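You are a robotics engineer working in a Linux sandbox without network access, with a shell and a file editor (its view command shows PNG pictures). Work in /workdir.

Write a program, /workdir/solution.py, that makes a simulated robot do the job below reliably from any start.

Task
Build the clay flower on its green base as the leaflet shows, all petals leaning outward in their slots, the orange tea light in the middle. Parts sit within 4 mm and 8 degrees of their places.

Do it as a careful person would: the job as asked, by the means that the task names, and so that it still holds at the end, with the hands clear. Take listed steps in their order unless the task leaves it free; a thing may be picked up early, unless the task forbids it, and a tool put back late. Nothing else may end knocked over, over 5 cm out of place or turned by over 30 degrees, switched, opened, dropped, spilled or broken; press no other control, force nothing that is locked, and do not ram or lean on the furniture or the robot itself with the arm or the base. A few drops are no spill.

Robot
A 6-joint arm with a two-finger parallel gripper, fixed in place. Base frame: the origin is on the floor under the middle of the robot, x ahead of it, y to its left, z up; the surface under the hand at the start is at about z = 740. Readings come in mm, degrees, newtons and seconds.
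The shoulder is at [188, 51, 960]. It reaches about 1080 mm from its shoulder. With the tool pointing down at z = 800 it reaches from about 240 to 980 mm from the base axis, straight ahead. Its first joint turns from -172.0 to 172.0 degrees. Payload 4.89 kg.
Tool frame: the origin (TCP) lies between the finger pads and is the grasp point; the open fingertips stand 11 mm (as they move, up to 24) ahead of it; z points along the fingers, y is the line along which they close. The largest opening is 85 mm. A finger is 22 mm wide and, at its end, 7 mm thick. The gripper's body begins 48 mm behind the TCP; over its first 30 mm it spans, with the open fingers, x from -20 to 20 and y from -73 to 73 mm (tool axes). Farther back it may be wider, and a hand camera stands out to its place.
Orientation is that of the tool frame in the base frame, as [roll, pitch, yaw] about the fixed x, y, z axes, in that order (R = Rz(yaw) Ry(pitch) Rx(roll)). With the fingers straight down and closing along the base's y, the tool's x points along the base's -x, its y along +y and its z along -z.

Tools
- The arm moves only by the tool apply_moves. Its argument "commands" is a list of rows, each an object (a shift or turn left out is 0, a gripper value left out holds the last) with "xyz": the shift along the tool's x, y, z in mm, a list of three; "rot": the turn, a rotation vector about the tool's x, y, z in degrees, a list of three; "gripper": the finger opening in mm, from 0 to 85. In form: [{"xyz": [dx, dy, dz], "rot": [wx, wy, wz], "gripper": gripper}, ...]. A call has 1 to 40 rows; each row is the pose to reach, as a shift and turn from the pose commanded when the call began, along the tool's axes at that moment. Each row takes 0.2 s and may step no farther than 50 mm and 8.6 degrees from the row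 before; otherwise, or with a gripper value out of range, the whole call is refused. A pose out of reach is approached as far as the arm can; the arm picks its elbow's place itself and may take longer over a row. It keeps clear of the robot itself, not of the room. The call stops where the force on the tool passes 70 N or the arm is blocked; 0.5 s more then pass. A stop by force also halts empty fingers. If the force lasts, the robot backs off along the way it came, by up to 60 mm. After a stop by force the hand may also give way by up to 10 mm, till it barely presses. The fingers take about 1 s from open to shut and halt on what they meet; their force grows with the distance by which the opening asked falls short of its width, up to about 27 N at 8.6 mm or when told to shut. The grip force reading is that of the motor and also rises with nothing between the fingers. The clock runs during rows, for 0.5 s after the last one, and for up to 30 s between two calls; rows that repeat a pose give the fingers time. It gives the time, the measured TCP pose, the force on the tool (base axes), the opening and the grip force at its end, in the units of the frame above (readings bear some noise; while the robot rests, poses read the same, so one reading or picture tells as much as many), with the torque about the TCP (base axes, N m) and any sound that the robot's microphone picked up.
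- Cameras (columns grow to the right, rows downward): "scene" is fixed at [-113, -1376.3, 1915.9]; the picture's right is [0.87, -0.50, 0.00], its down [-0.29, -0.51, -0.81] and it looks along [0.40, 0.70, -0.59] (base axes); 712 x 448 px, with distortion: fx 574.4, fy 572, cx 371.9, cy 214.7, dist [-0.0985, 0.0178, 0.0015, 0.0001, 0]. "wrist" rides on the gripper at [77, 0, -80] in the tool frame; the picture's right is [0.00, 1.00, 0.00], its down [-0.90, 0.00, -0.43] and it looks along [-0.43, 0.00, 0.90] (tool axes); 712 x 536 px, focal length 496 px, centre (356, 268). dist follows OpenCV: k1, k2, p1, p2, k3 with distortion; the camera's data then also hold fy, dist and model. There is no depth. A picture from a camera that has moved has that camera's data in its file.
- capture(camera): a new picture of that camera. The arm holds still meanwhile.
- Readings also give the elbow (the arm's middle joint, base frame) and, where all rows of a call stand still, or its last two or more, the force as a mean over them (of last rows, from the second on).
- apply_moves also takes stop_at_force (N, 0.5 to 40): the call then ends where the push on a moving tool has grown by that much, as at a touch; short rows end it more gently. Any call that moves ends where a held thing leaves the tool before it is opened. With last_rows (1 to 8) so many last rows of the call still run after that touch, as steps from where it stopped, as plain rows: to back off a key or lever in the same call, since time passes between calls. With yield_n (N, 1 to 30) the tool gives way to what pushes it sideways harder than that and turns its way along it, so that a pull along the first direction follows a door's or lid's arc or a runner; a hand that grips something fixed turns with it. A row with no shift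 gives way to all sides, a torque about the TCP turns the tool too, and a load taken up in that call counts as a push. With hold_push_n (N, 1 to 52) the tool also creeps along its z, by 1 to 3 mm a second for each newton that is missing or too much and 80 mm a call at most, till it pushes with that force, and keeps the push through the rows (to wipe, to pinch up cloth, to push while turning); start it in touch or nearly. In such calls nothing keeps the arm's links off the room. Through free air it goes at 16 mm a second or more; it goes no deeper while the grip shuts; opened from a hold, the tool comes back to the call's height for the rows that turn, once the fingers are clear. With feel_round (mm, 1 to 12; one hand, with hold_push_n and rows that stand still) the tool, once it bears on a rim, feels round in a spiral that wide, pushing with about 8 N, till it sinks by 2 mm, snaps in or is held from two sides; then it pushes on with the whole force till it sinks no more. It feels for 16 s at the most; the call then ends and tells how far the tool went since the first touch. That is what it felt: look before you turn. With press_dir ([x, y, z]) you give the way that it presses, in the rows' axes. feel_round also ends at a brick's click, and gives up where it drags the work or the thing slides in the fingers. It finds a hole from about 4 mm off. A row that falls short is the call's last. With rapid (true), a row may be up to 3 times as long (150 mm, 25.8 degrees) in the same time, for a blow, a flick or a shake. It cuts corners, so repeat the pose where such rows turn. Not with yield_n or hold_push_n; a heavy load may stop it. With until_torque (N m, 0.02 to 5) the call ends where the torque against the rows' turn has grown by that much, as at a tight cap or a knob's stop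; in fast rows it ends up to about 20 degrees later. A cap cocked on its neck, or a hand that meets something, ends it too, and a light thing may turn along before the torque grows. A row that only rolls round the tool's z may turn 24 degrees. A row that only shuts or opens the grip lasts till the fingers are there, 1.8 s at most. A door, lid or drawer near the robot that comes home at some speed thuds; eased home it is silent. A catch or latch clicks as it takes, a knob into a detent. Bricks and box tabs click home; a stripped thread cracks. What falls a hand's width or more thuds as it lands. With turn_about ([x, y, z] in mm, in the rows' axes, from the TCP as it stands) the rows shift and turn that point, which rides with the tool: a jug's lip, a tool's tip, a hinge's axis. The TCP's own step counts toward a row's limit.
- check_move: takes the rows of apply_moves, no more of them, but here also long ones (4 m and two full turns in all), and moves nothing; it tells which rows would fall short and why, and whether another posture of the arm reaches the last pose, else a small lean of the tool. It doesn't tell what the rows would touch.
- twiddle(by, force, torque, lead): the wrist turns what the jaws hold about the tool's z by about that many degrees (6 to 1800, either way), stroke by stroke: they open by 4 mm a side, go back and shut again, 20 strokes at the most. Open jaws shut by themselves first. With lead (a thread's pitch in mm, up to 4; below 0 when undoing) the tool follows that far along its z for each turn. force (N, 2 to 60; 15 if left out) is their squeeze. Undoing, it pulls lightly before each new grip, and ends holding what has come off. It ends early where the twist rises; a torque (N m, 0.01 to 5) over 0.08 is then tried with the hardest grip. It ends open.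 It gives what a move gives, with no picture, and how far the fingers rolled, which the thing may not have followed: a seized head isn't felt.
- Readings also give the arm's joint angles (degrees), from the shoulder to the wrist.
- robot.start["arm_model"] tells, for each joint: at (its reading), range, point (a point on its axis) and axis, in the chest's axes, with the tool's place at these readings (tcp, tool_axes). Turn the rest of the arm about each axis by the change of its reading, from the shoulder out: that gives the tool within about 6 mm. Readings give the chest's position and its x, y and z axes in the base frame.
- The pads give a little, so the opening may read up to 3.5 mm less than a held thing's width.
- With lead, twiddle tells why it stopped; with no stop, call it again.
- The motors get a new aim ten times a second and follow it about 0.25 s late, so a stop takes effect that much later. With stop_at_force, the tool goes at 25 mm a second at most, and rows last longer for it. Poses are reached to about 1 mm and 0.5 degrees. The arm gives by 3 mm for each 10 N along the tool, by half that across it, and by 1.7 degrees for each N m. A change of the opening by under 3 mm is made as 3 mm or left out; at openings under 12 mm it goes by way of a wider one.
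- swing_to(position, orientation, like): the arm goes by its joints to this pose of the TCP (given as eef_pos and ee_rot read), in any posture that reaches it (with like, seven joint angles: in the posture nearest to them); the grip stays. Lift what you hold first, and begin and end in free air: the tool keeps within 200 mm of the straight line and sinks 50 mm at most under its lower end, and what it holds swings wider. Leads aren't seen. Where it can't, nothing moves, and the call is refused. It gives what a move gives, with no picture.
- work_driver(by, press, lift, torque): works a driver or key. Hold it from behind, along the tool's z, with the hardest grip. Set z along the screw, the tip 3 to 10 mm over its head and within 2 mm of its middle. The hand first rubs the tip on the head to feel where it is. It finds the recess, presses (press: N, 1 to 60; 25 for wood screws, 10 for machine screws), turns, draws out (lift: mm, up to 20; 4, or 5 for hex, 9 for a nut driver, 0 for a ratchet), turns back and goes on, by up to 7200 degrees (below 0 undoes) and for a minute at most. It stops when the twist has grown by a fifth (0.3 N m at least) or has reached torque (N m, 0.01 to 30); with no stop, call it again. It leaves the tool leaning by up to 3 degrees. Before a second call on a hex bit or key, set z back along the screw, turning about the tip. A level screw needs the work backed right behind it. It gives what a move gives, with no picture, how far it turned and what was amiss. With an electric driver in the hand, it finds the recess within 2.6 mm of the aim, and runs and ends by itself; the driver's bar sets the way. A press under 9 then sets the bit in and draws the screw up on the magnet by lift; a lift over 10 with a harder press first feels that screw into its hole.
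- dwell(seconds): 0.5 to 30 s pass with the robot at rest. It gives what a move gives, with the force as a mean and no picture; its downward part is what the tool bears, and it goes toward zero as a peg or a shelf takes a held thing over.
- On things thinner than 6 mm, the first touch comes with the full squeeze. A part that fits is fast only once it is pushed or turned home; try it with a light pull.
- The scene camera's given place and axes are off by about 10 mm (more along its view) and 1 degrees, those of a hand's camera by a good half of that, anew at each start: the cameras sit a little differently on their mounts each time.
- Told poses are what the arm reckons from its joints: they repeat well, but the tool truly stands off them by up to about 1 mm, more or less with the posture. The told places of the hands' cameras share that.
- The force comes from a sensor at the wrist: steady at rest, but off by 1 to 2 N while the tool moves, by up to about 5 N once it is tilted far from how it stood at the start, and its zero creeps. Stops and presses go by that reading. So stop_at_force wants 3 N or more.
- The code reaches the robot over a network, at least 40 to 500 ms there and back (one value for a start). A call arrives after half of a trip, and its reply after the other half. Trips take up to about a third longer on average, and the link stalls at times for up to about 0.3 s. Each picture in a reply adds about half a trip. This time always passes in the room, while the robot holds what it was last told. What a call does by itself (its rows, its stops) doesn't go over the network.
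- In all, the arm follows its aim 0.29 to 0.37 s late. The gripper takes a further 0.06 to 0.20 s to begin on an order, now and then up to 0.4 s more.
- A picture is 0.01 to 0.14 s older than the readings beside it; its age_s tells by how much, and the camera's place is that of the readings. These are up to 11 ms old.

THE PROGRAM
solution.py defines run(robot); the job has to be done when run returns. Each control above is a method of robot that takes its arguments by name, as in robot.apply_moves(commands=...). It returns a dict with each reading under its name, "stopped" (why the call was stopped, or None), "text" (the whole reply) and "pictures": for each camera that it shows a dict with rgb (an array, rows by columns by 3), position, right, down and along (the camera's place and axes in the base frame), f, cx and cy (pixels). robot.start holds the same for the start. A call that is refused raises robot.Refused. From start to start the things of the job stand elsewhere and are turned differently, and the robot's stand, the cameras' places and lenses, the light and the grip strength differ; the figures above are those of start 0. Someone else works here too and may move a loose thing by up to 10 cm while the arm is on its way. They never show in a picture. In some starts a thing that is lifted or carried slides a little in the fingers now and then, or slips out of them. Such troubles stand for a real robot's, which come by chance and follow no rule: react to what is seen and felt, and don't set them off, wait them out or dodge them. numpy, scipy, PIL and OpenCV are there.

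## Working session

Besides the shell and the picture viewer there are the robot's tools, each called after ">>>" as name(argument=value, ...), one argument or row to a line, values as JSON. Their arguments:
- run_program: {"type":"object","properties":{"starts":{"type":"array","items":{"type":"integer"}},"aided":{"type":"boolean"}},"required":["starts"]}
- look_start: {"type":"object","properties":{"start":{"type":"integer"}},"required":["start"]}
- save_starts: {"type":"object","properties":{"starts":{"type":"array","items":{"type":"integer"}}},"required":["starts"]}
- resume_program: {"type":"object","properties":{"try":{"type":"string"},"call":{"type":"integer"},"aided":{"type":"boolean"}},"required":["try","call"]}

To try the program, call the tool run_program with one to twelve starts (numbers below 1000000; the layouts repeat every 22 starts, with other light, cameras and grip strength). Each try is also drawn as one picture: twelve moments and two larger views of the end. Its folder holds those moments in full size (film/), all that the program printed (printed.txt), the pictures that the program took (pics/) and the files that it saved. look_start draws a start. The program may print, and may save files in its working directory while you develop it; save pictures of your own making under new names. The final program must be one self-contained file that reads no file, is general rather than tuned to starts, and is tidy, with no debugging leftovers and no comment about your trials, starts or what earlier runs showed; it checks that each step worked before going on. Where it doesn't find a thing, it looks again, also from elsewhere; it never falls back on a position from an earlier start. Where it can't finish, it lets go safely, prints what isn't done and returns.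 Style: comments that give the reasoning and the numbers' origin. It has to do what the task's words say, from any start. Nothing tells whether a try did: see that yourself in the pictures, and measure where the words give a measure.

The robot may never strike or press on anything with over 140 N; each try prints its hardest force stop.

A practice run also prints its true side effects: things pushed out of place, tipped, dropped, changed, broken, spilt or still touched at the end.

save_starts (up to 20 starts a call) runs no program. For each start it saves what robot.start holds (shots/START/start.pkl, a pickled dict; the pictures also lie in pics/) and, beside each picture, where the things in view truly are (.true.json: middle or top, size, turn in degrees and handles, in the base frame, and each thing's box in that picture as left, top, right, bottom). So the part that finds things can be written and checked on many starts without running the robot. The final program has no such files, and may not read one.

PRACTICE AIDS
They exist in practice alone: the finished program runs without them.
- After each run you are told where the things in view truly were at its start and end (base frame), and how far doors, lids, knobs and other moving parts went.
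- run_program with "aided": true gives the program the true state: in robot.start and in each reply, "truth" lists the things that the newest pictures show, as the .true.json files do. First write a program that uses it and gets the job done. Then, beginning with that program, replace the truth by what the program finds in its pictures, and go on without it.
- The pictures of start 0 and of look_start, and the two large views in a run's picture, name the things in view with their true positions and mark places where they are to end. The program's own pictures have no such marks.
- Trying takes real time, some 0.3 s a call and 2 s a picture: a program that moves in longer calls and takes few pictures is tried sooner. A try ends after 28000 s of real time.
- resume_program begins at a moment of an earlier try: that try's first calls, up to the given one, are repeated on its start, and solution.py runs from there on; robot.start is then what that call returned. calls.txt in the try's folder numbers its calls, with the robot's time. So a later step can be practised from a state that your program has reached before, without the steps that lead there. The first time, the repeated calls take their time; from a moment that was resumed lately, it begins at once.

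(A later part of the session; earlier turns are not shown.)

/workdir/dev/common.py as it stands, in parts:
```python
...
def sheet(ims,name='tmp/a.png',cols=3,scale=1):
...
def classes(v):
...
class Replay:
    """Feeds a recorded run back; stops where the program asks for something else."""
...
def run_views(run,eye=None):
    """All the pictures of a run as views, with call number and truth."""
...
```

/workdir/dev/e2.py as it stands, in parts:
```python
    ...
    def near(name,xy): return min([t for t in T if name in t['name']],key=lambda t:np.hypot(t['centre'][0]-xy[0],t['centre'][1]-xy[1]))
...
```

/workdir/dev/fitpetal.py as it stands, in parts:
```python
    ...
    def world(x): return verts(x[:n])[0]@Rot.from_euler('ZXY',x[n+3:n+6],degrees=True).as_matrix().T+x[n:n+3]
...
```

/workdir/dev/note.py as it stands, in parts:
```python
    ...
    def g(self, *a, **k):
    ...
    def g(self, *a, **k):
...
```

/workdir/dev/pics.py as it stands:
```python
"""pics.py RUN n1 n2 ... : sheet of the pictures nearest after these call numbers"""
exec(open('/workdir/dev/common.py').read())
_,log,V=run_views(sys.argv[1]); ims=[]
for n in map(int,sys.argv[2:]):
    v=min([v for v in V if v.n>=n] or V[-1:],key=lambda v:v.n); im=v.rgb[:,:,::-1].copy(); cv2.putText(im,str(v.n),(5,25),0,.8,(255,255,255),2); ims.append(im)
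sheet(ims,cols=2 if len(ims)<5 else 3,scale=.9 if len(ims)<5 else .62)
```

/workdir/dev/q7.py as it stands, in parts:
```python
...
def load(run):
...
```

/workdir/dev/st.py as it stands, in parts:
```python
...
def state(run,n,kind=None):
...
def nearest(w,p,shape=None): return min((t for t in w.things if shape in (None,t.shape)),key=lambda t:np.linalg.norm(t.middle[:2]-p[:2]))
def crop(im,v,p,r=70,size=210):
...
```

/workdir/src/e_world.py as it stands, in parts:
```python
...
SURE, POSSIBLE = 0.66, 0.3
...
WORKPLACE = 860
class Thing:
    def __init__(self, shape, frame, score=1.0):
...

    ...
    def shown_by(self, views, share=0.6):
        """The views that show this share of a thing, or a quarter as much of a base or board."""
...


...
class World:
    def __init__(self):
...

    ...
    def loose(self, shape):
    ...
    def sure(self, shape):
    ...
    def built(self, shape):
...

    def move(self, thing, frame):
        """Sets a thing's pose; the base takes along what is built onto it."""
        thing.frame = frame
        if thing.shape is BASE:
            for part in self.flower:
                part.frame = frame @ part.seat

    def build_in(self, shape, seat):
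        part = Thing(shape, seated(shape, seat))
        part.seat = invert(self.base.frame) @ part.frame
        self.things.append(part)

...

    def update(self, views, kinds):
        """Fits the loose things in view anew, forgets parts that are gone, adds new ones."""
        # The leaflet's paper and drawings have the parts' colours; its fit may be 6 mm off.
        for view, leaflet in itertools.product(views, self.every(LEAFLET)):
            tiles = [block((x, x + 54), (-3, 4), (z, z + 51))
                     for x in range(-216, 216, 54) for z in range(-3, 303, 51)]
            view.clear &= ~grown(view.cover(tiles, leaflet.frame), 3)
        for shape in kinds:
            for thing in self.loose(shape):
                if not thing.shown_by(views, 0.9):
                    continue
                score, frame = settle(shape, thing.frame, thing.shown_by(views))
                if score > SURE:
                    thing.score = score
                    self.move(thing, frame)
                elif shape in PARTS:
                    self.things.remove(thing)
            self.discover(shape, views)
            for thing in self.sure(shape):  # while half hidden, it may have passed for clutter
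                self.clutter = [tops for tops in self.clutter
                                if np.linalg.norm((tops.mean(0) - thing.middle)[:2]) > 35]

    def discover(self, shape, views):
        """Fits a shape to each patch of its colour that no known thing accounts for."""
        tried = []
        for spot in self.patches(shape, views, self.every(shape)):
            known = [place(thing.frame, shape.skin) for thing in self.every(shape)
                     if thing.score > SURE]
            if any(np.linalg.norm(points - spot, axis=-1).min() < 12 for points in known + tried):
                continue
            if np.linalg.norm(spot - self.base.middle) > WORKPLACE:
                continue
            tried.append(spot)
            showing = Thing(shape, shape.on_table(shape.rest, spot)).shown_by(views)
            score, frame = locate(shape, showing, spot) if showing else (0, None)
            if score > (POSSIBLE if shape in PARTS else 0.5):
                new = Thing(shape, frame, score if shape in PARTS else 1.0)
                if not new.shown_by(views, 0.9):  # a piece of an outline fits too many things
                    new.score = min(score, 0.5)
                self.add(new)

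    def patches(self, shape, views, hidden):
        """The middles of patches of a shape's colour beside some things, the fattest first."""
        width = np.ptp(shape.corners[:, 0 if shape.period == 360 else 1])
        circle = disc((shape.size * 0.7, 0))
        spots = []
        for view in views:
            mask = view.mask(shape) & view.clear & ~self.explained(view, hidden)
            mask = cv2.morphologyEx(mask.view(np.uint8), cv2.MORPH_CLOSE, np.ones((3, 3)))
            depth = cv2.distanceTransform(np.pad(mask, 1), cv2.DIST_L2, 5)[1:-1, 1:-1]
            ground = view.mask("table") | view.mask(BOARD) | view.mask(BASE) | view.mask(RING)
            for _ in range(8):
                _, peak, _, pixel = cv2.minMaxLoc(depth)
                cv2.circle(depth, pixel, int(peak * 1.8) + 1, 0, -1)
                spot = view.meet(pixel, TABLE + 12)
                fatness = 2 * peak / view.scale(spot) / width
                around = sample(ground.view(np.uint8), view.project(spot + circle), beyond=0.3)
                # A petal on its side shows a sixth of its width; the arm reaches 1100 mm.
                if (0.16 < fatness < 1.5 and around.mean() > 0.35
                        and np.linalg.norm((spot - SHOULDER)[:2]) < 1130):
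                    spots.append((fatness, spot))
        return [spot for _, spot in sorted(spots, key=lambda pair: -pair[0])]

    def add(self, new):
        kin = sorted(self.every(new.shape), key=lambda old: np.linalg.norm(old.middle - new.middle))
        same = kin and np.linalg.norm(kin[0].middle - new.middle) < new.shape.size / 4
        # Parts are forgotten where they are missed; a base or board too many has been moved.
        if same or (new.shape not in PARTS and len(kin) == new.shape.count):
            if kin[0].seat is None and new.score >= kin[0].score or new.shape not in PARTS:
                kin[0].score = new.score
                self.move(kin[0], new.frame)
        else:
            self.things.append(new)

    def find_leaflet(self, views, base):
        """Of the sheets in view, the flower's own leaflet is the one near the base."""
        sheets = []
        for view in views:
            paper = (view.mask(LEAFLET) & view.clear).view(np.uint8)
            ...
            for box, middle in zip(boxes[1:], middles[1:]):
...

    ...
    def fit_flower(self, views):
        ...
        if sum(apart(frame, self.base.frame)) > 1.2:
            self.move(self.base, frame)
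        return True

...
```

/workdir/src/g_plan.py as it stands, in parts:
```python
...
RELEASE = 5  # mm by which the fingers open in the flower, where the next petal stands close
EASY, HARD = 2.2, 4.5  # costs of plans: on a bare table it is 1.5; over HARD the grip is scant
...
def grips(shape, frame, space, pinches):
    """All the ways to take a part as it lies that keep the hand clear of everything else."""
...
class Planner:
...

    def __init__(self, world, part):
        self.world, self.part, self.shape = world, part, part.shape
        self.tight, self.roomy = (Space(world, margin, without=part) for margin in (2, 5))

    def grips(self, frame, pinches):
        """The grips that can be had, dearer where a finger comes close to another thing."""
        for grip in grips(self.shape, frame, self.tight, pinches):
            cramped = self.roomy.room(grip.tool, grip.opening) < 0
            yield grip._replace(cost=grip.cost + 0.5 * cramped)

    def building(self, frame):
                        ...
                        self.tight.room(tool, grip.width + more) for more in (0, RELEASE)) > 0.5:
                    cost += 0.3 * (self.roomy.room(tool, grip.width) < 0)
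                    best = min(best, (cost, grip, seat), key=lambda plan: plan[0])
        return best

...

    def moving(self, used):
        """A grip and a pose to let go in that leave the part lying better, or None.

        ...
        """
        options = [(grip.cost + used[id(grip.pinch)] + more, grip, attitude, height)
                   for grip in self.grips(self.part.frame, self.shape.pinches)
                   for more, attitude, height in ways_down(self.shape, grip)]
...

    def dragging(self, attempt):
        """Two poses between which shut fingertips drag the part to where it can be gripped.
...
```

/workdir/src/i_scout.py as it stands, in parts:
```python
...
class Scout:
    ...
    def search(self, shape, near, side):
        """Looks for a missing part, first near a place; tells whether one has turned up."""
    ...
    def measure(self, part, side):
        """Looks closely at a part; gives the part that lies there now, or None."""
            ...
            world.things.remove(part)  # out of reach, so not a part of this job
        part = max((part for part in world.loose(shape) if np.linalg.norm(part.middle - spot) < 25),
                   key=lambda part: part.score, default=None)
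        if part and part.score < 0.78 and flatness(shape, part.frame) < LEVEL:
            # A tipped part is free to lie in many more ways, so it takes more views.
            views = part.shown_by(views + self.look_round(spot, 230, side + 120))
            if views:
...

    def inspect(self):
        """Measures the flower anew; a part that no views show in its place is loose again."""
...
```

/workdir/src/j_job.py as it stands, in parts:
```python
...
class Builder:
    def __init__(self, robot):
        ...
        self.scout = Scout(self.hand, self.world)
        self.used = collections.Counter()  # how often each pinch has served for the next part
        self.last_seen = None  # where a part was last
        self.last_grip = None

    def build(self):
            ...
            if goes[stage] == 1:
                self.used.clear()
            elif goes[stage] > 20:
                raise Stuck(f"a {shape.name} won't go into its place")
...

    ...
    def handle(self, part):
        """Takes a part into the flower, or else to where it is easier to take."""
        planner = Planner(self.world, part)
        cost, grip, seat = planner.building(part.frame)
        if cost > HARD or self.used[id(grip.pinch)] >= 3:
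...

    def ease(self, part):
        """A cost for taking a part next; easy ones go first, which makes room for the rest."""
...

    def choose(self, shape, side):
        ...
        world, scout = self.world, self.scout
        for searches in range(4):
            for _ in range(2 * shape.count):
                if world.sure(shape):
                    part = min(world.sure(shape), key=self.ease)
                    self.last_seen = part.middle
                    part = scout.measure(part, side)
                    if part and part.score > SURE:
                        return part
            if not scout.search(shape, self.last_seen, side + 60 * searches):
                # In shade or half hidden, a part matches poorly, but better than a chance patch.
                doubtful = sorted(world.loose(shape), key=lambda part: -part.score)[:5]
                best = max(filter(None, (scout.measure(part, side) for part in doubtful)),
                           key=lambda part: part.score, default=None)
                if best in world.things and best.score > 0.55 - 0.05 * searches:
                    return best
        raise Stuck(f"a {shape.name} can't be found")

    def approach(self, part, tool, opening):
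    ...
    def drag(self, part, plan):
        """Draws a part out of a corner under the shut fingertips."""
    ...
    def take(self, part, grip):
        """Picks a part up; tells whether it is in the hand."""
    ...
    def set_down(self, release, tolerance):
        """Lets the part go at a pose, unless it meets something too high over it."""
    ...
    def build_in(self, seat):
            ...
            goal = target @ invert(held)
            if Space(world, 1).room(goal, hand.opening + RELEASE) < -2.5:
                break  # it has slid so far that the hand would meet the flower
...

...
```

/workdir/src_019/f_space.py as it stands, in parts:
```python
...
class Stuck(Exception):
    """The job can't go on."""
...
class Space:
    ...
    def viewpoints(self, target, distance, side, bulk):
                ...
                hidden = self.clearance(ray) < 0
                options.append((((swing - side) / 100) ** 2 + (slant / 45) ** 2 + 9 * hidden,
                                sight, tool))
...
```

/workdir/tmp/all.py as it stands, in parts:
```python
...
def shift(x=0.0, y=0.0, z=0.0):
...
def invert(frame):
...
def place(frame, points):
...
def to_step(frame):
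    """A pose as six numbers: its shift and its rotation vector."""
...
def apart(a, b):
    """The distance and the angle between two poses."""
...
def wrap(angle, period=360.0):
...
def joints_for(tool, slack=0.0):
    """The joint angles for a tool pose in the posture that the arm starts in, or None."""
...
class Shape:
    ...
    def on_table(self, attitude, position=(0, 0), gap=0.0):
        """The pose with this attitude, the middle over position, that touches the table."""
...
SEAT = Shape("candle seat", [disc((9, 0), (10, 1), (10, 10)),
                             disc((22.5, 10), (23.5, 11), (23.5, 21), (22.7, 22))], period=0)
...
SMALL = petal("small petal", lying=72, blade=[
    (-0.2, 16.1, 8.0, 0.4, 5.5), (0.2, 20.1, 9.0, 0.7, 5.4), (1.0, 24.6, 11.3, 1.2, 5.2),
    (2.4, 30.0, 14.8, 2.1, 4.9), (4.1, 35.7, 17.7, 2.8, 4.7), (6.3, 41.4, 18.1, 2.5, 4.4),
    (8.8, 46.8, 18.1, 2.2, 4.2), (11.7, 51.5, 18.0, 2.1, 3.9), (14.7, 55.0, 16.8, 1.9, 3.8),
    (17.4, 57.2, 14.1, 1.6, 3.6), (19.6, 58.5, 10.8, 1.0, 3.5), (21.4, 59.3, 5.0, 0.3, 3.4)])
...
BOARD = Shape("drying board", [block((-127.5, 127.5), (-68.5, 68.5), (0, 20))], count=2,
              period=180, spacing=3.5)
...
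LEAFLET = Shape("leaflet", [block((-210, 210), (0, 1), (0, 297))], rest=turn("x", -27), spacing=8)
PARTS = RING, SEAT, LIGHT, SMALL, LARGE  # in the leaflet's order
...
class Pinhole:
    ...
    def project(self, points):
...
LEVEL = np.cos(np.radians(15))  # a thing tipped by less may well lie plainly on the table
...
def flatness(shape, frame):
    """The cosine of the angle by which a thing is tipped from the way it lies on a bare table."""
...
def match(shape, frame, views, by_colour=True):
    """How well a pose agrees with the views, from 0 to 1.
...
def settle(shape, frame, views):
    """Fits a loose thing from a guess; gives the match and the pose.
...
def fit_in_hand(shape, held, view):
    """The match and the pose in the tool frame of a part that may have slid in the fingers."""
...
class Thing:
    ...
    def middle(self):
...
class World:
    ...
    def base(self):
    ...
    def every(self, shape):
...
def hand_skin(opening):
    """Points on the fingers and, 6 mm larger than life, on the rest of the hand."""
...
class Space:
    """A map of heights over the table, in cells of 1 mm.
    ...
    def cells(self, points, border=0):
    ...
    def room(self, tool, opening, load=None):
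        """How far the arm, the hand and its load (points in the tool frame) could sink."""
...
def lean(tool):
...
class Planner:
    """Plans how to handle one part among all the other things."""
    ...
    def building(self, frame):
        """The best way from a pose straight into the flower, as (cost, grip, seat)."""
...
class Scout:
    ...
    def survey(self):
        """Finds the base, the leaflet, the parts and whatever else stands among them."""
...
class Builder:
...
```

View /workdir/tmp/a.png

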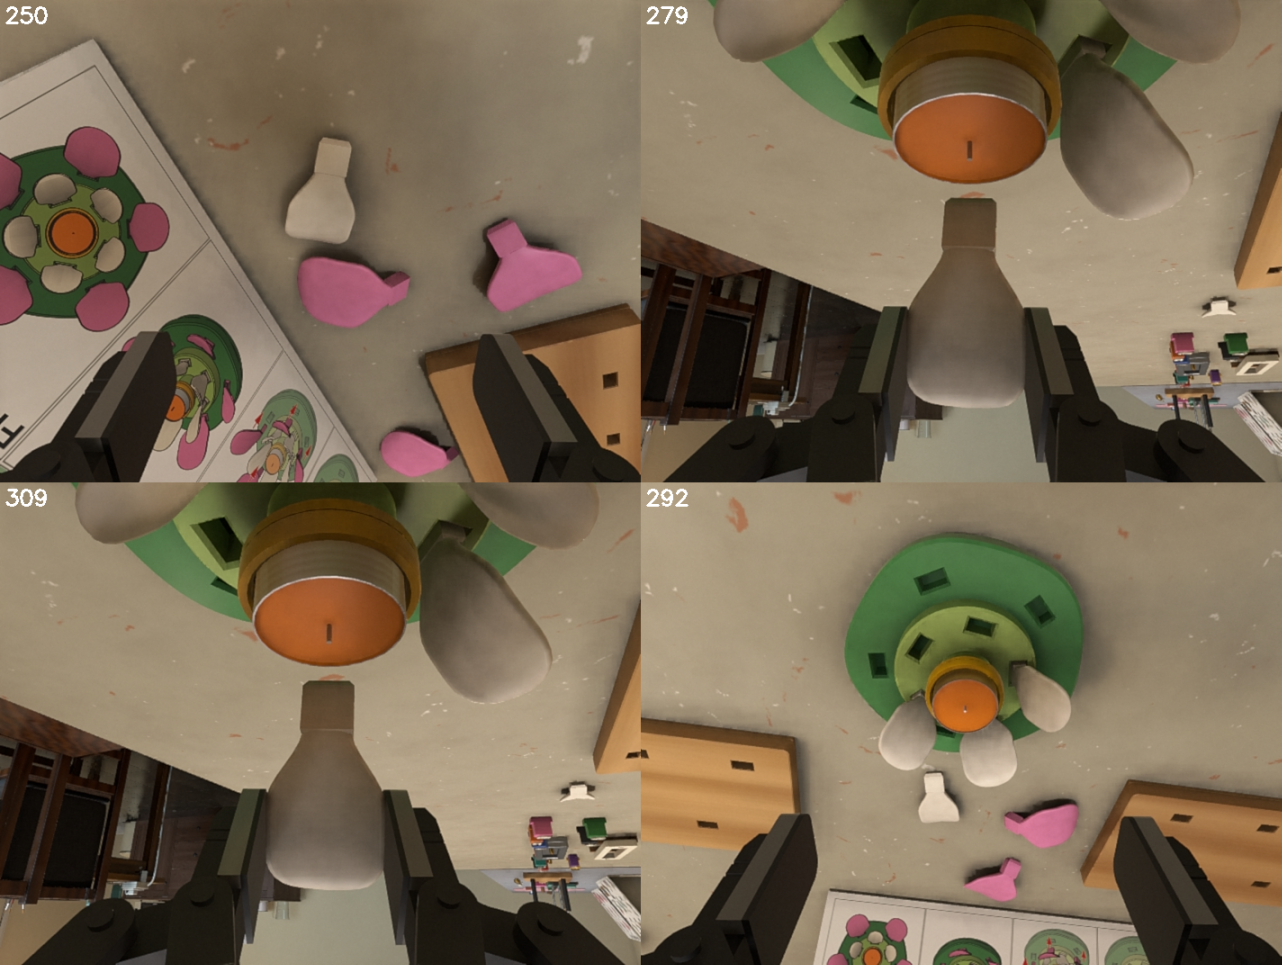

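```bash
cd /workdir; cat > dev/v1.py <<'E'
exec(open('/workdir/dev/st.py').read())
w,eye,D=state('025_start14',269,'handle')
part=nearest(w,[524,600]); pl=Planner(w,part); c,g,seat=pl.building(part.frame)
goal=seat@invert(g.held); print(c,joints_for(goal),joints_for(shift(z=50)@goal),lean(goal))
print([ (m,Space(w,m,part).room(goal,g.width+5)) for m in (1,2,5)])
_,log,V=run_views('025_start14',eye); v=[v for v in V if v.n==279][0]
sc,held=fit_in_hand(SMALL,g.held,v); goal=seat@invert(held); print(sc,to_step(held@invert(g.held)),joints_for(goal,30),Space(w,1,part).room(goal,g.width+5))
P=place(goal,hand_skin(41)); S=Space(w,1,part); d=P[:,2]-S.heights[tuple(S.cells(P).T)]; i=d.argsort()[:3]; print(d[i],hand_skin(41)[i],place(invert(w.base.frame),P[i]))
E
python3 dev/v1.py; cat > dev/v5.py <<'E'
exec(open('/workdir/dev/st.py').read())
S=pickle.load(open('/workdir/runs/025_start10/states.pkl','rb'))
for k in sorted(S,key=lambda k:k[1]): print(k,[(f[:3,3].round(),round(sc,2)) for n,f,s,sc in S[k]['things'] if 'board' in n])
E
python3 dev/v5.py; python3 dev/pics.py 025_start10 85 88 91 94
```

```text
1.3320812803528406 [ 52.31  41.08  86.58 102.17 124.61 130.  ] [ 52.31  37.22  84.75  96.48 124.61 130.  ] 42.01212912807946
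[(1, np.float64(2.9669199318415167)), (2, np.float64(1.1956796974665167)), (5, np.float64(-5.6860638476489385))]
0.8821250818033093 [-0.55 -1.14 -1.72 -4.54  1.01 -1.12] [ 51.55  43.09  82.4   95.57 122.71 133.02] -2.874134121514544
[-2.87 -2.29 -1.66] [[ 14.    51.5  -15.82]
 [ 14.    51.5  -17.49]
 [ 14.    49.43 -15.82]] [[ 53.86 -11.19  75.95]
 [ 53.99 -10.06  77.16]
 [ 51.79 -11.05  76.04]]
('choose', 56) [(array([666., 107., 740.]), 1.0), (array([671., 705., 740.]), 1.0)]
('handle', 62) [(array([666., 107., 740.]), 1.0), (array([671., 703., 740.]), np.float64(0.69))]
('choose', 82) [(array([666., 107., 740.]), 1.0), (array([671., 703., 740.]), np.float64(0.69))]
('handle', 88) [(array([666., 107., 740.]), 1.0), (array([671., 703., 740.]), np.float64(0.69))]
('choose', 88) [(array([666., 107., 740.]), 1.0), (array([671., 703., 740.]), np.float64(0.69))]
('handle', 94) [(array([666., 107., 740.]), 1.0), (array([671., 703., 740.]), np.float64(0.69))]
('choose', 94) [(array([666., 107., 740.]), 1.0), (array([671., 703., 740.]), np.float64(0.69))]
('handle', 100) [(array([666., 107., 740.]), 1.0), (array([671., 703., 740.]), np.float64(0.69))]
```

View /workdir/tmp/a.png

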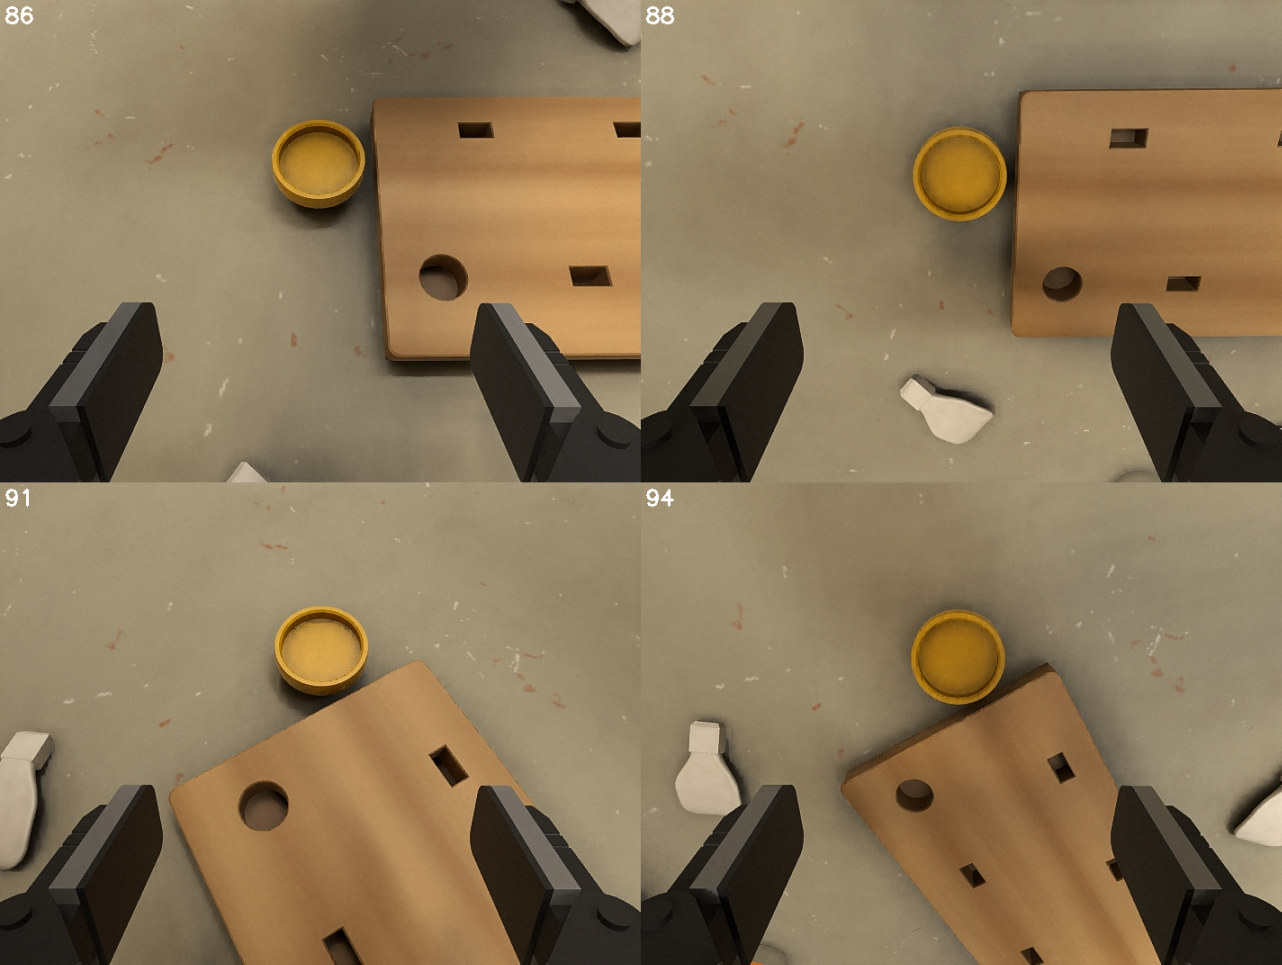

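```bash
cd /workdir; cat > dev/v5.py <<'E'
exec(open('/workdir/dev/st.py').read())
R=Replay(sys.argv[1],strict=False); b=Builder(R)
ad=World.add; lo=locate
def add(self,new):
    if new.shape is BOARD: print(R.n,'add',new.middle,[ (t.middle.round(),round(float(t.score),2)) for t in self.every(BOARD)])
    ad(self,new)
World.add=add
def locate(shape,views,spot):
    r=lo(shape,views,spot)
    if shape is BOARD: print(R.n,'locate',spot,len(views),'%.2f'%r[0],r[1][:3,3],[ '%.2f'%match(BOARD,t.frame,views) for t in b.world.every(BOARD)])
    return r
try: b.scout.survey()
except Diverged as e: print('div',e)
print([ (t.middle.round(),round(float(t.score),2)) for t in b.world.every(BOARD)])
E
python3 dev/v5.py 025_start10
```

```text
45 locate [663.21  89.99 752.  ] 3 0.84 [664.01 152.39 740.  ] []
45 add [664.01 152.39 750.  ] []
45 locate [666.8  668.53 752.  ] 2 0.67 [671.17 704.96 740.  ] ['0.86']
45 add [671.17 704.96 750.  ] [(array([664., 152., 750.]), 1.0)]
51 locate [637.77  -3.85 752.  ] 2 0.50 [665.57 106.93 740.  ] ['0.84', '0.00']
51 add [665.57 106.93 750.  ] [(array([666., 153., 750.]), 0.84), (array([671., 705., 750.]), 1.0)]
[(array([666., 107., 750.]), 1.0), (array([671., 705., 750.]), 1.0)]
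```

```bash
cd /workdir; python3 - <<'E'
p='src/e_world.py'; s=open(p).read()
old=s[s.index("    def discover("):s.index("    def patches(")]
new='''    def discover(self, shape, views):
        """Fits a shape to each patch of its colour that no known thing accounts for."""
        tried = []
        for spot in self.patches(shape, views, self.every(shape)):
            known = [place(thing.frame, shape.skin) for thing in self.sure(shape) + self.built(shape)]
            if any(np.linalg.norm(points - spot, axis=-1).min() < 12 for points in known + tried):
                continue
            tried.append(spot)
            showing = Thing(shape, shape.on_table(shape.rest, spot)).shown_by(views)
            if showing and np.linalg.norm(spot - self.base.middle) < WORKPLACE:
                score, frame = locate(shape, showing, spot)
                (self.add_board if shape is BOARD else self.add_part)(Thing(shape, frame, score), views)

    def add_part(self, new, views):
        if not new.shown_by(views, 0.9):  # a piece of an outline fits too many things
            new.score = min(new.score, 0.5)
        same = [old for old in self.every(new.shape)
                if np.linalg.norm(old.middle - new.middle) < new.shape.size / 4]
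        if new.score > max([POSSIBLE] + [old.score for old in same]):
            self.things = [old for old in self.things if old not in same] + [new]

    def add_board(self, new, views):
        """A board seen in part fits in many places, so it has to beat any that it overlaps."""
        same = [old for old in self.every(BOARD) if np.linalg.norm(old.middle - new.middle) < 200]
        if new.score > max([0.5] + [match(BOARD, old.frame, views) + 0.1 for old in same]):
            self.things = [old for old in self.things if old not in same] + [new]

'''
s=s.replace(old,new)
old=s[s.index("    def add(self, new):"):s.index("    def find_leaflet(")]
s=s.replace(old,'')
print(old)
open(p,'w').write(s)
E
grep -n "\.add(\|BOARD" src/[e-j]*.py
```

```text
    def add(self, new):
        kin = sorted(self.every(new.shape), key=lambda old: np.linalg.norm(old.middle - new.middle))
        same = kin and np.linalg.norm(kin[0].middle - new.middle) < new.shape.size / 4
        # Parts are forgotten where they are missed; a base or board too many has been moved.
        if same or (new.shape not in PARTS and len(kin) == new.shape.count):
            if kin[0].seat is None and new.score >= kin[0].score or new.shape not in PARTS:
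                kin[0].score = new.score
                self.move(kin[0], new.frame)
        else:
            self.things.append(new)


src/e_world.py:26:        share /= 4 if self.shape in (BASE, BOARD) else 1
src/e_world.py:122:                (self.add_board if shape is BOARD else self.add_part)(Thing(shape, frame, score), views)
src/e_world.py:134:        same = [old for old in self.every(BOARD) if np.linalg.norm(old.middle - new.middle) < 200]
src/e_world.py:135:        if new.score > max([0.5] + [match(BOARD, old.frame, views) + 0.1 for old in same]):
src/e_world.py:147:            ground = view.mask("table") | view.mask(BOARD) | view.mask(BASE) | view.mask(RING)
src/e_world.py:174:            self.add(Thing(LEAFLET, max(sheets, key=lambda sheet: sheet[0])[1]))
src/i_scout.py:46:        self.world.update(views, (BOARD,) + PARTS)
src/i_scout.py:102:        self.world.update(above, (BOARD,) + PARTS)
```

```bash
cd /workdir; python3 - <<'E'
p='src/e_world.py'; s=open(p).read()
old=s[s.index("        for shape in kinds:\n"):s.index("    def patches(")]
new='''        for shape in (BOARD,) + PARTS:
            for thing in self.loose(shape):
                if not thing.shown_by(views, 0.9):
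                    continue
                score, frame = settle(shape, thing.frame, thing.shown_by(views))
                if score > SURE:
                    thing.score, thing.frame = score, frame
                elif shape is BOARD:
                    self.add_board(thing.middle, thing.shown_by(views))
                else:
                    self.things.remove(thing)
            self.discover(shape, views)
            for thing in self.sure(shape):  # while half hidden, it may have passed for clutter
                self.clutter = [tops for tops in self.clutter
                                if np.linalg.norm((tops.mean(0) - thing.middle)[:2]) > 35]

    def discover(self, shape, views):
        """Fits a shape to each patch of its colour that no known thing accounts for."""
        tried = []
        for spot in self.patches(shape, views, self.every(shape)):
            known = [place(thing.frame, shape.skin) for thing in self.every(shape)
                     if thing.score > SURE]
            if any(np.linalg.norm(points - spot, axis=-1).min() < 12 for points in known + tried):
                continue
            tried.append(spot)
            showing = Thing(shape, shape.on_table(shape.rest, spot)).shown_by(views)
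            if showing and np.linalg.norm(spot - self.base.middle) < WORKPLACE:
                if shape is BOARD:
                    self.add_board(spot, showing)
                else:
                    self.add_part(shape, spot, showing)

    def add_part(self, shape, spot, views):
        score, frame = locate(shape, views, spot)
        new = Thing(shape, frame, score)
        if not new.shown_by(views, 0.9):  # a piece of an outline fits too many things
            new.score = min(score, 0.5)
        same = self.near(shape, new.middle, shape.size / 4)
        if new.score > max([POSSIBLE] + [old.score for old in same]):
            self.replace(same, new)

    def add_board(self, spot, views):
        """A board seen in part fits in many places, so it has to beat any that it overlaps."""
        score, frame = locate(BOARD, views, spot)
        new = Thing(BOARD, frame)
        same = self.near(BOARD, new.middle, 200)
        if (score > max([0.5] + [match(BOARD, old.frame, views) + 0.1 for old in same])
                and new.shown_by(views, 0.9)):
            self.replace(same, new)

'''
s=s.replace(old,new)
s=s.replace("    def update(self, views, kinds):","    def update(self, views):")
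s=s.replace('''            self.add(Thing(LEAFLET, max(sheets, key=lambda sheet: sheet[0])[1]))''','''            frame = max(sheets, key=lambda sheet: sheet[0])[1]
            self.replace(self.every(LEAFLET), Thing(LEAFLET, frame))''')
old=s[s.index("    def move(self, thing, frame):"):s.index("    def build_in(")]
s=s.replace(old,'''    def near(self, shape, spot, reach):
        return [thing for thing in self.every(shape) if np.linalg.norm(thing.middle - spot) < reach]

    def replace(self, olds, new):
        self.things = [thing for thing in self.things if thing not in olds] + [new]

''')
s=s.replace('''            self.move(self.base, frame)
''','''            self.base.frame = frame
            for part in self.flower:
                part.frame = frame @ part.seat
''')
open(p,'w').write(s)
p='src/i_scout.py'; s=open(p).read()
s=s.replace("update(views, (BOARD,) + PARTS)","update(views)").replace("update(above, (BOARD,) + PARTS)","update(above)")
s=s.replace('''        part = max((part for part in world.loose(shape) if np.linalg.norm(part.middle - spot) < 25),
''','''        part = max((part for part in world.near(shape, spot, 25) if part.seat is None),
''')
open(p,'w').write(s)

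p='src/g_plan.py'; s=open(p).read()
s=s.replace('''    def __init__(self, world, part):
        self.world, self.part, self.shape = world, part, part.shape
''','''    def __init__(self, world, part, tried=()):
        self.world, self.part, self.shape = world, part, part.shape
        self.tried = tried  # grips that haven't brought the part into the flower so far
''')
s=s.replace('''        """The grips that can be had, dearer where a finger comes close to another thing."""
        for grip in grips(self.shape, frame, self.tight, pinches):
            cramped = self.roomy.room(grip.tool, grip.opening) < 0
            yield grip._replace(cost=grip.cost + 0.5 * cramped)
''','''        """The grips that can be had, dearer close by another thing, or if tried before."""
        for grip in grips(self.shape, frame, self.tight, pinches):
            cramped = self.roomy.room(grip.tool, grip.opening) < 0
            again = sum(old.pinch is grip.pinch and apart(old.held, grip.held)[1] < 12
                        for old in self.tried)
            yield grip._replace(cost=grip.cost + 0.5 * cramped + 0.5 * again)
''')
s=s.replace('''                    cost += 0.3 * (self.roomy.room(tool, grip.width) < 0)
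''','''                    # A petal may roll by 5 degrees as it is gripped, which takes 6 mm of room.
                    cost += np.clip(4 - self.roomy.room(tool, grip.width + RELEASE), 0, 8) / 10
''')
s=s.replace('''    def moving(self, used):''','''    def moving(self):''')
s=s.replace('''        options = [(grip.cost + used[id(grip.pinch)] + more, grip, attitude, height)
''','''        used = collections.Counter(id(grip.pinch) for grip in self.tried)
        options = [(grip.cost + used[id(grip.pinch)] / 2 + more, grip, attitude, height)
''')
open(p,'w').write(s)

p='src/j_job.py'; s=open(p).read()
s=s.replace('''        self.used = collections.Counter()  # how often each pinch has served for the next part
        self.last_seen = None  # where a part was last
        self.last_grip = None
''','''        self.tried, self.drags = [], 0  # what has been done so far to bring in the next part
        self.last_seen = None  # where a part was last
        self.last_grip = None
''')
s=s.replace("                self.used.clear()\n","                self.tried, self.drags = [], 0\n")
old=s[s.index("        planner = Planner(self.world, part)\n        cost, grip, seat"):s.index("    def ease(")]
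s=s.replace(old,'''        planner = Planner(self.world, part, self.tried)
        cost, grip, seat = planner.building(part.frame)
        # After three grips in vain, the way that the part lies is likely at fault.
        move = planner.moving() if cost > HARD or len(self.tried) % 4 == 3 else None
        if move:
            grip, release = move
        elif cost > HARD + self.drags:
            self.drags += 1
            return self.drag(part, planner.dragging(self.drags))
        self.tried = self.tried + [grip]
        if not self.take(part, grip):
            return
        if move:
            self.set_down(release, tolerance=12)
        elif self.build_in(seat):
            self.scout.inspect()

''')
open(p,'w').write(s)
E
grep -n "world.move\|self.move(" src/*.py; python3 dev/v5.py 025_start10 2>&1 | tail -3
cat > dev/v1.py <<'E'
exec(open('/workdir/dev/st.py').read())
w,eye,D=state('025_start14',269,'handle')
part=nearest(w,[524,600]); tried=[]
for k in range(5):
    pl=Planner(w,part,tried); c,g,seat=pl.building(part.frame); tried=tried+[g]
    goal=seat@invert(g.held); print(c,lean(g.tool),lean(goal),[ round(Space(w,m,part).room(goal,g.width+5),1) for m in (1,2,5)])
w,eye,D=state('025_start10',82,'choose')
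_,log,V=run_views('025_start10',eye); vs=[v for v in V if v.n in (86,88)]
t=time.time(); w.update(vs); print([ (t.middle.round(),round(float(t.score),2)) for t in w.every(BOARD)+w.every(SEAT)],time.time()-t)
E
python3 dev/v1.py
```

```text
src/h_hand.py:89:        return self.move(shift(z=height) @ self.tool)
    ad=World.add; lo=locate
       ^^^^^^^^^
AttributeError: type object 'World' has no attribute 'add'
2.132081280352841 30.00000000001648 42.01212912807946 [np.float64(3.0), np.float64(1.2), np.float64(-5.7)]
2.632081280352841 30.00000000001648 42.01212912807946 [np.float64(3.0), np.float64(1.2), np.float64(-5.7)]
3.1314881103261474 30.00000000001648 42.007783644313456 [np.float64(2.9), np.float64(1.1), np.float64(-5.3)]
3.132081280352841 30.00000000001648 42.01212912807946 [np.float64(3.0), np.float64(1.2), np.float64(-5.7)]
3.6314881103261474 30.00000000001648 42.007783644313456 [np.float64(2.9), np.float64(1.1), np.float64(-5.3)]
[(array([671., 703., 750.]), 0.69), (array([664., 153., 750.]), 1.0), (array([636.,  -4., 751.]), 0.92)] 0.46758270263671875
```

```bash
cd /workdir; sed -i 's/self.tried = self.tried + \[grip\]/self.tried.append(grip)/; s/hand.opening + RELEASE) < -2.5/hand.opening + RELEASE) < -4/' src/j_job.py; sed -i 's|RELEASE), 0, 8) / 10|RELEASE), 0, 10) / 8|' src/g_plan.py; grep -E "^#" runs/025_start11/dbg.txt | sed -n 20,36p | cut -c1-140; cat > dev/v2.py <<'E'
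exec(open('/workdir/dev/st.py').read())
run='025_start11'
w,eye,D=state(run,272,'handle')
_,log,V=run_views(run,eye)
ims=[]
for p in ([1043,-51,744.],[1037,124,744.]):
  p=np.array(p); part=nearest(w,p,SMALL); print(part.middle,part.score)
  for v in V:
    if 225<v.n<275:
        u=v.project(p)
        if 0<u[0]<712 and 0<u[1]<536:
            im=crop(v.rgb[:,:,::-1],v,p,60,180); cv2.putText(im,'%d %.2f %.2f'%(v.n,match(SMALL,part.frame,[v]),match(SMALL,part.frame,[v],False)),(5,20),0,.55,(255,255,255),2); ims.append(np.vstack([im,crop(classes(v),v,p,60,180)]))
sheet(ims,cols=8)
E
python3 dev/v2.py
```

```text
#179 t336 build_in 5
#185 t343 inspect 
#191 t354 choose ('small petal', [888.0, -76.0, 744.0], 'tilt', '72', 'score 0.75')
#196 t368 take True toll 0.0 cost 0.93 lean 45 cam 0.7 width 36.1/36.0 open 56
#205 t391 build_in 6
#211 t400 inspect 
#217 t410 choose ('small petal', [1042.0, -51.0, 744.0], 'tilt', '72', 'score 0.84')
#223 t424 take True toll 0.0 cost 1.93 lean 30 cam -0.5 width 36.1/36.0 open 56
#232 t444 build_in 7
#238 t451 inspect 
#244 t461 search ('small petal', array([1043.81,  -50.61,  742.56]))
#256 t481 search ('small petal', array([1036.86,  123.95,  744.07]))
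#266 t503 search ('small petal', array([1036.39,  124.15,  744.07]))
#272 t515 choose ('small petal', [1036.0, 124.0, 744.0], 'tilt', '72', 'score 0.67')
#278 t531 take True toll 0.0 cost 1.29 lean 30 cam 0.5 width 36.1/36.0 open 56
#288 t557 build_in 8
#295 t569 inspect 
[1036.26  124.06  744.06] 0.6683438141249066
[1036.26  124.06  744.06] 0.6683438141249066
```

View /workdir/tmp/a.png

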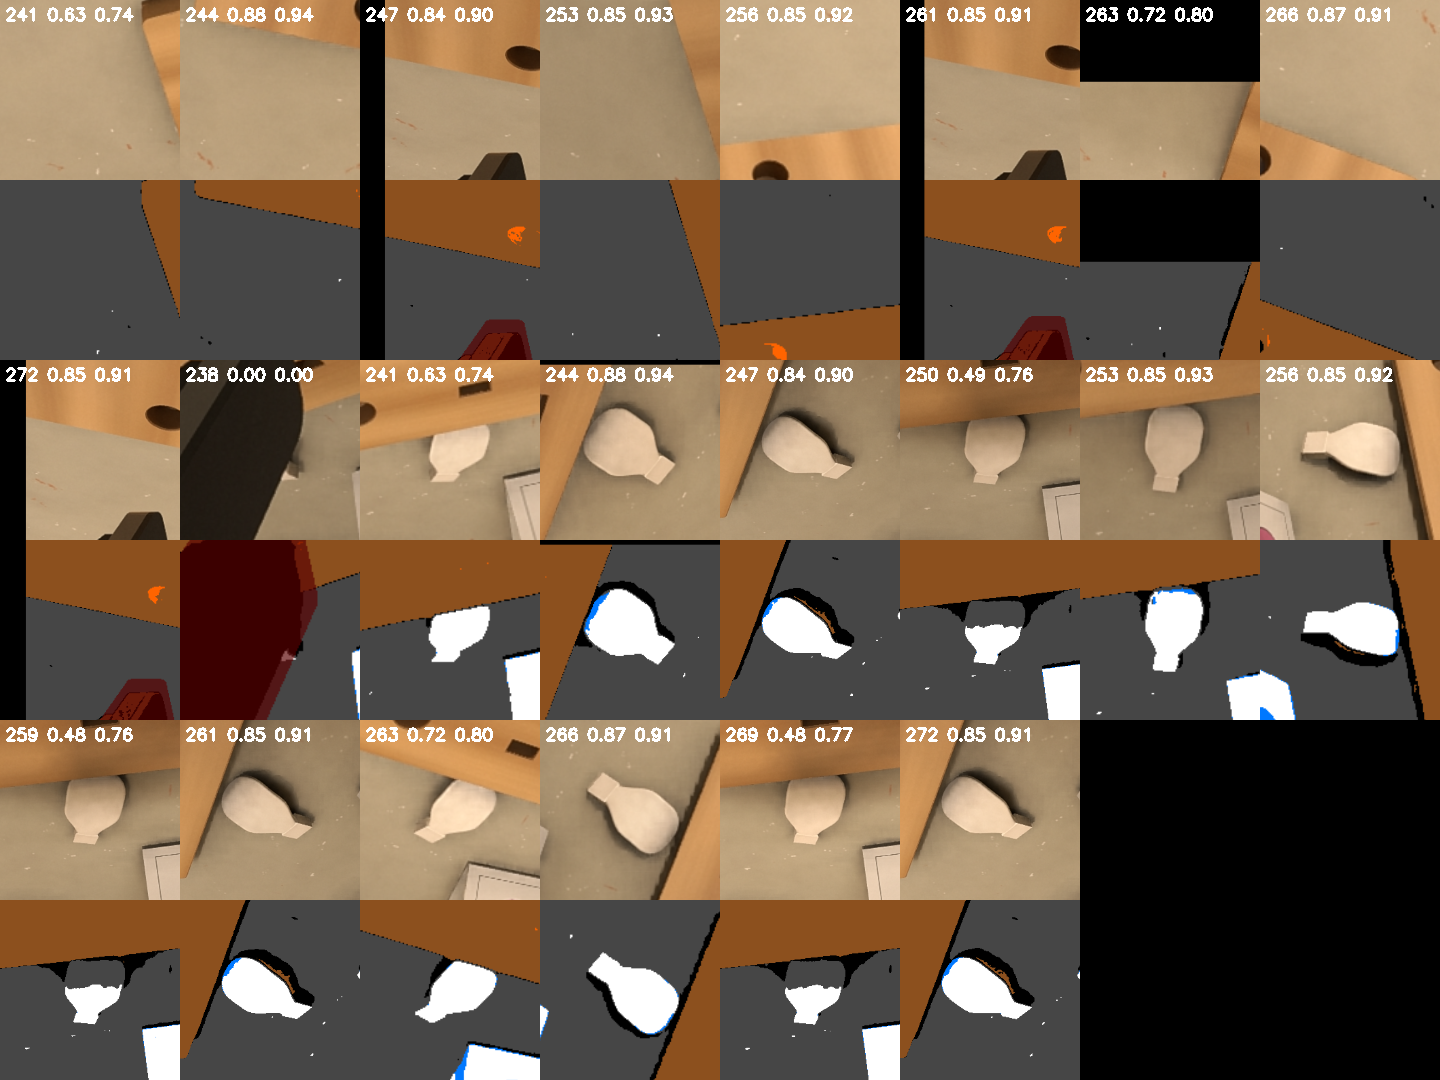

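```bash
cd /workdir; python3 - <<'E'
p='src/i_scout.py'; s=open(p).read()
s=s.replace('''        if part and part.score < 0.78 and flatness(shape, part.frame) < LEVEL:
            # A tipped part is free to lie in many more ways, so it takes more views.
''','''        # A doubtful part takes more views, and so does a tipped one, which may lie in many ways.
        if part and part.score < (0.78 if flatness(shape, part.frame) < LEVEL else SURE):
''')
open(p,'w').write(s)
p='src/f_space.py'; s=open(p).read()
s=s.replace("(((swing - side) / 100) ** 2","((wrap(swing - side) / 100) ** 2")
open(p,'w').write(s)
p='src/j_job.py'; s=open(p).read()
old=s[s.index("        for searches in range(4):"):s.index("        raise Stuck(f\"a {shape.name} can't be found\")")]
new='''        for searches in range(4):
            for _ in range(2 * shape.count):
                if world.sure(shape):
                    part = min(world.sure(shape), key=self.ease)
                    self.last_seen = part.middle
                    part = scout.measure(part, side)
                    if part and part.score > SURE:
                        return part
            side += 75
            if not scout.search(shape, self.last_seen, side):
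                # In shade or half hidden, a part matches poorly, but better than a chance patch.
                doubtful = sorted(world.loose(shape), key=lambda part: -part.score)[:5]
                best = max(filter(None, (scout.measure(part, side) for part in doubtful)),
                           key=lambda part: part.score, default=None)
                if best in world.things and best.score > 0.55 - 0.05 * searches:
                    return best
'''
s=s.replace(old,new)
open(p,'w').write(s)
E
sh dev/mk.sh
```

```text
(no output)
```

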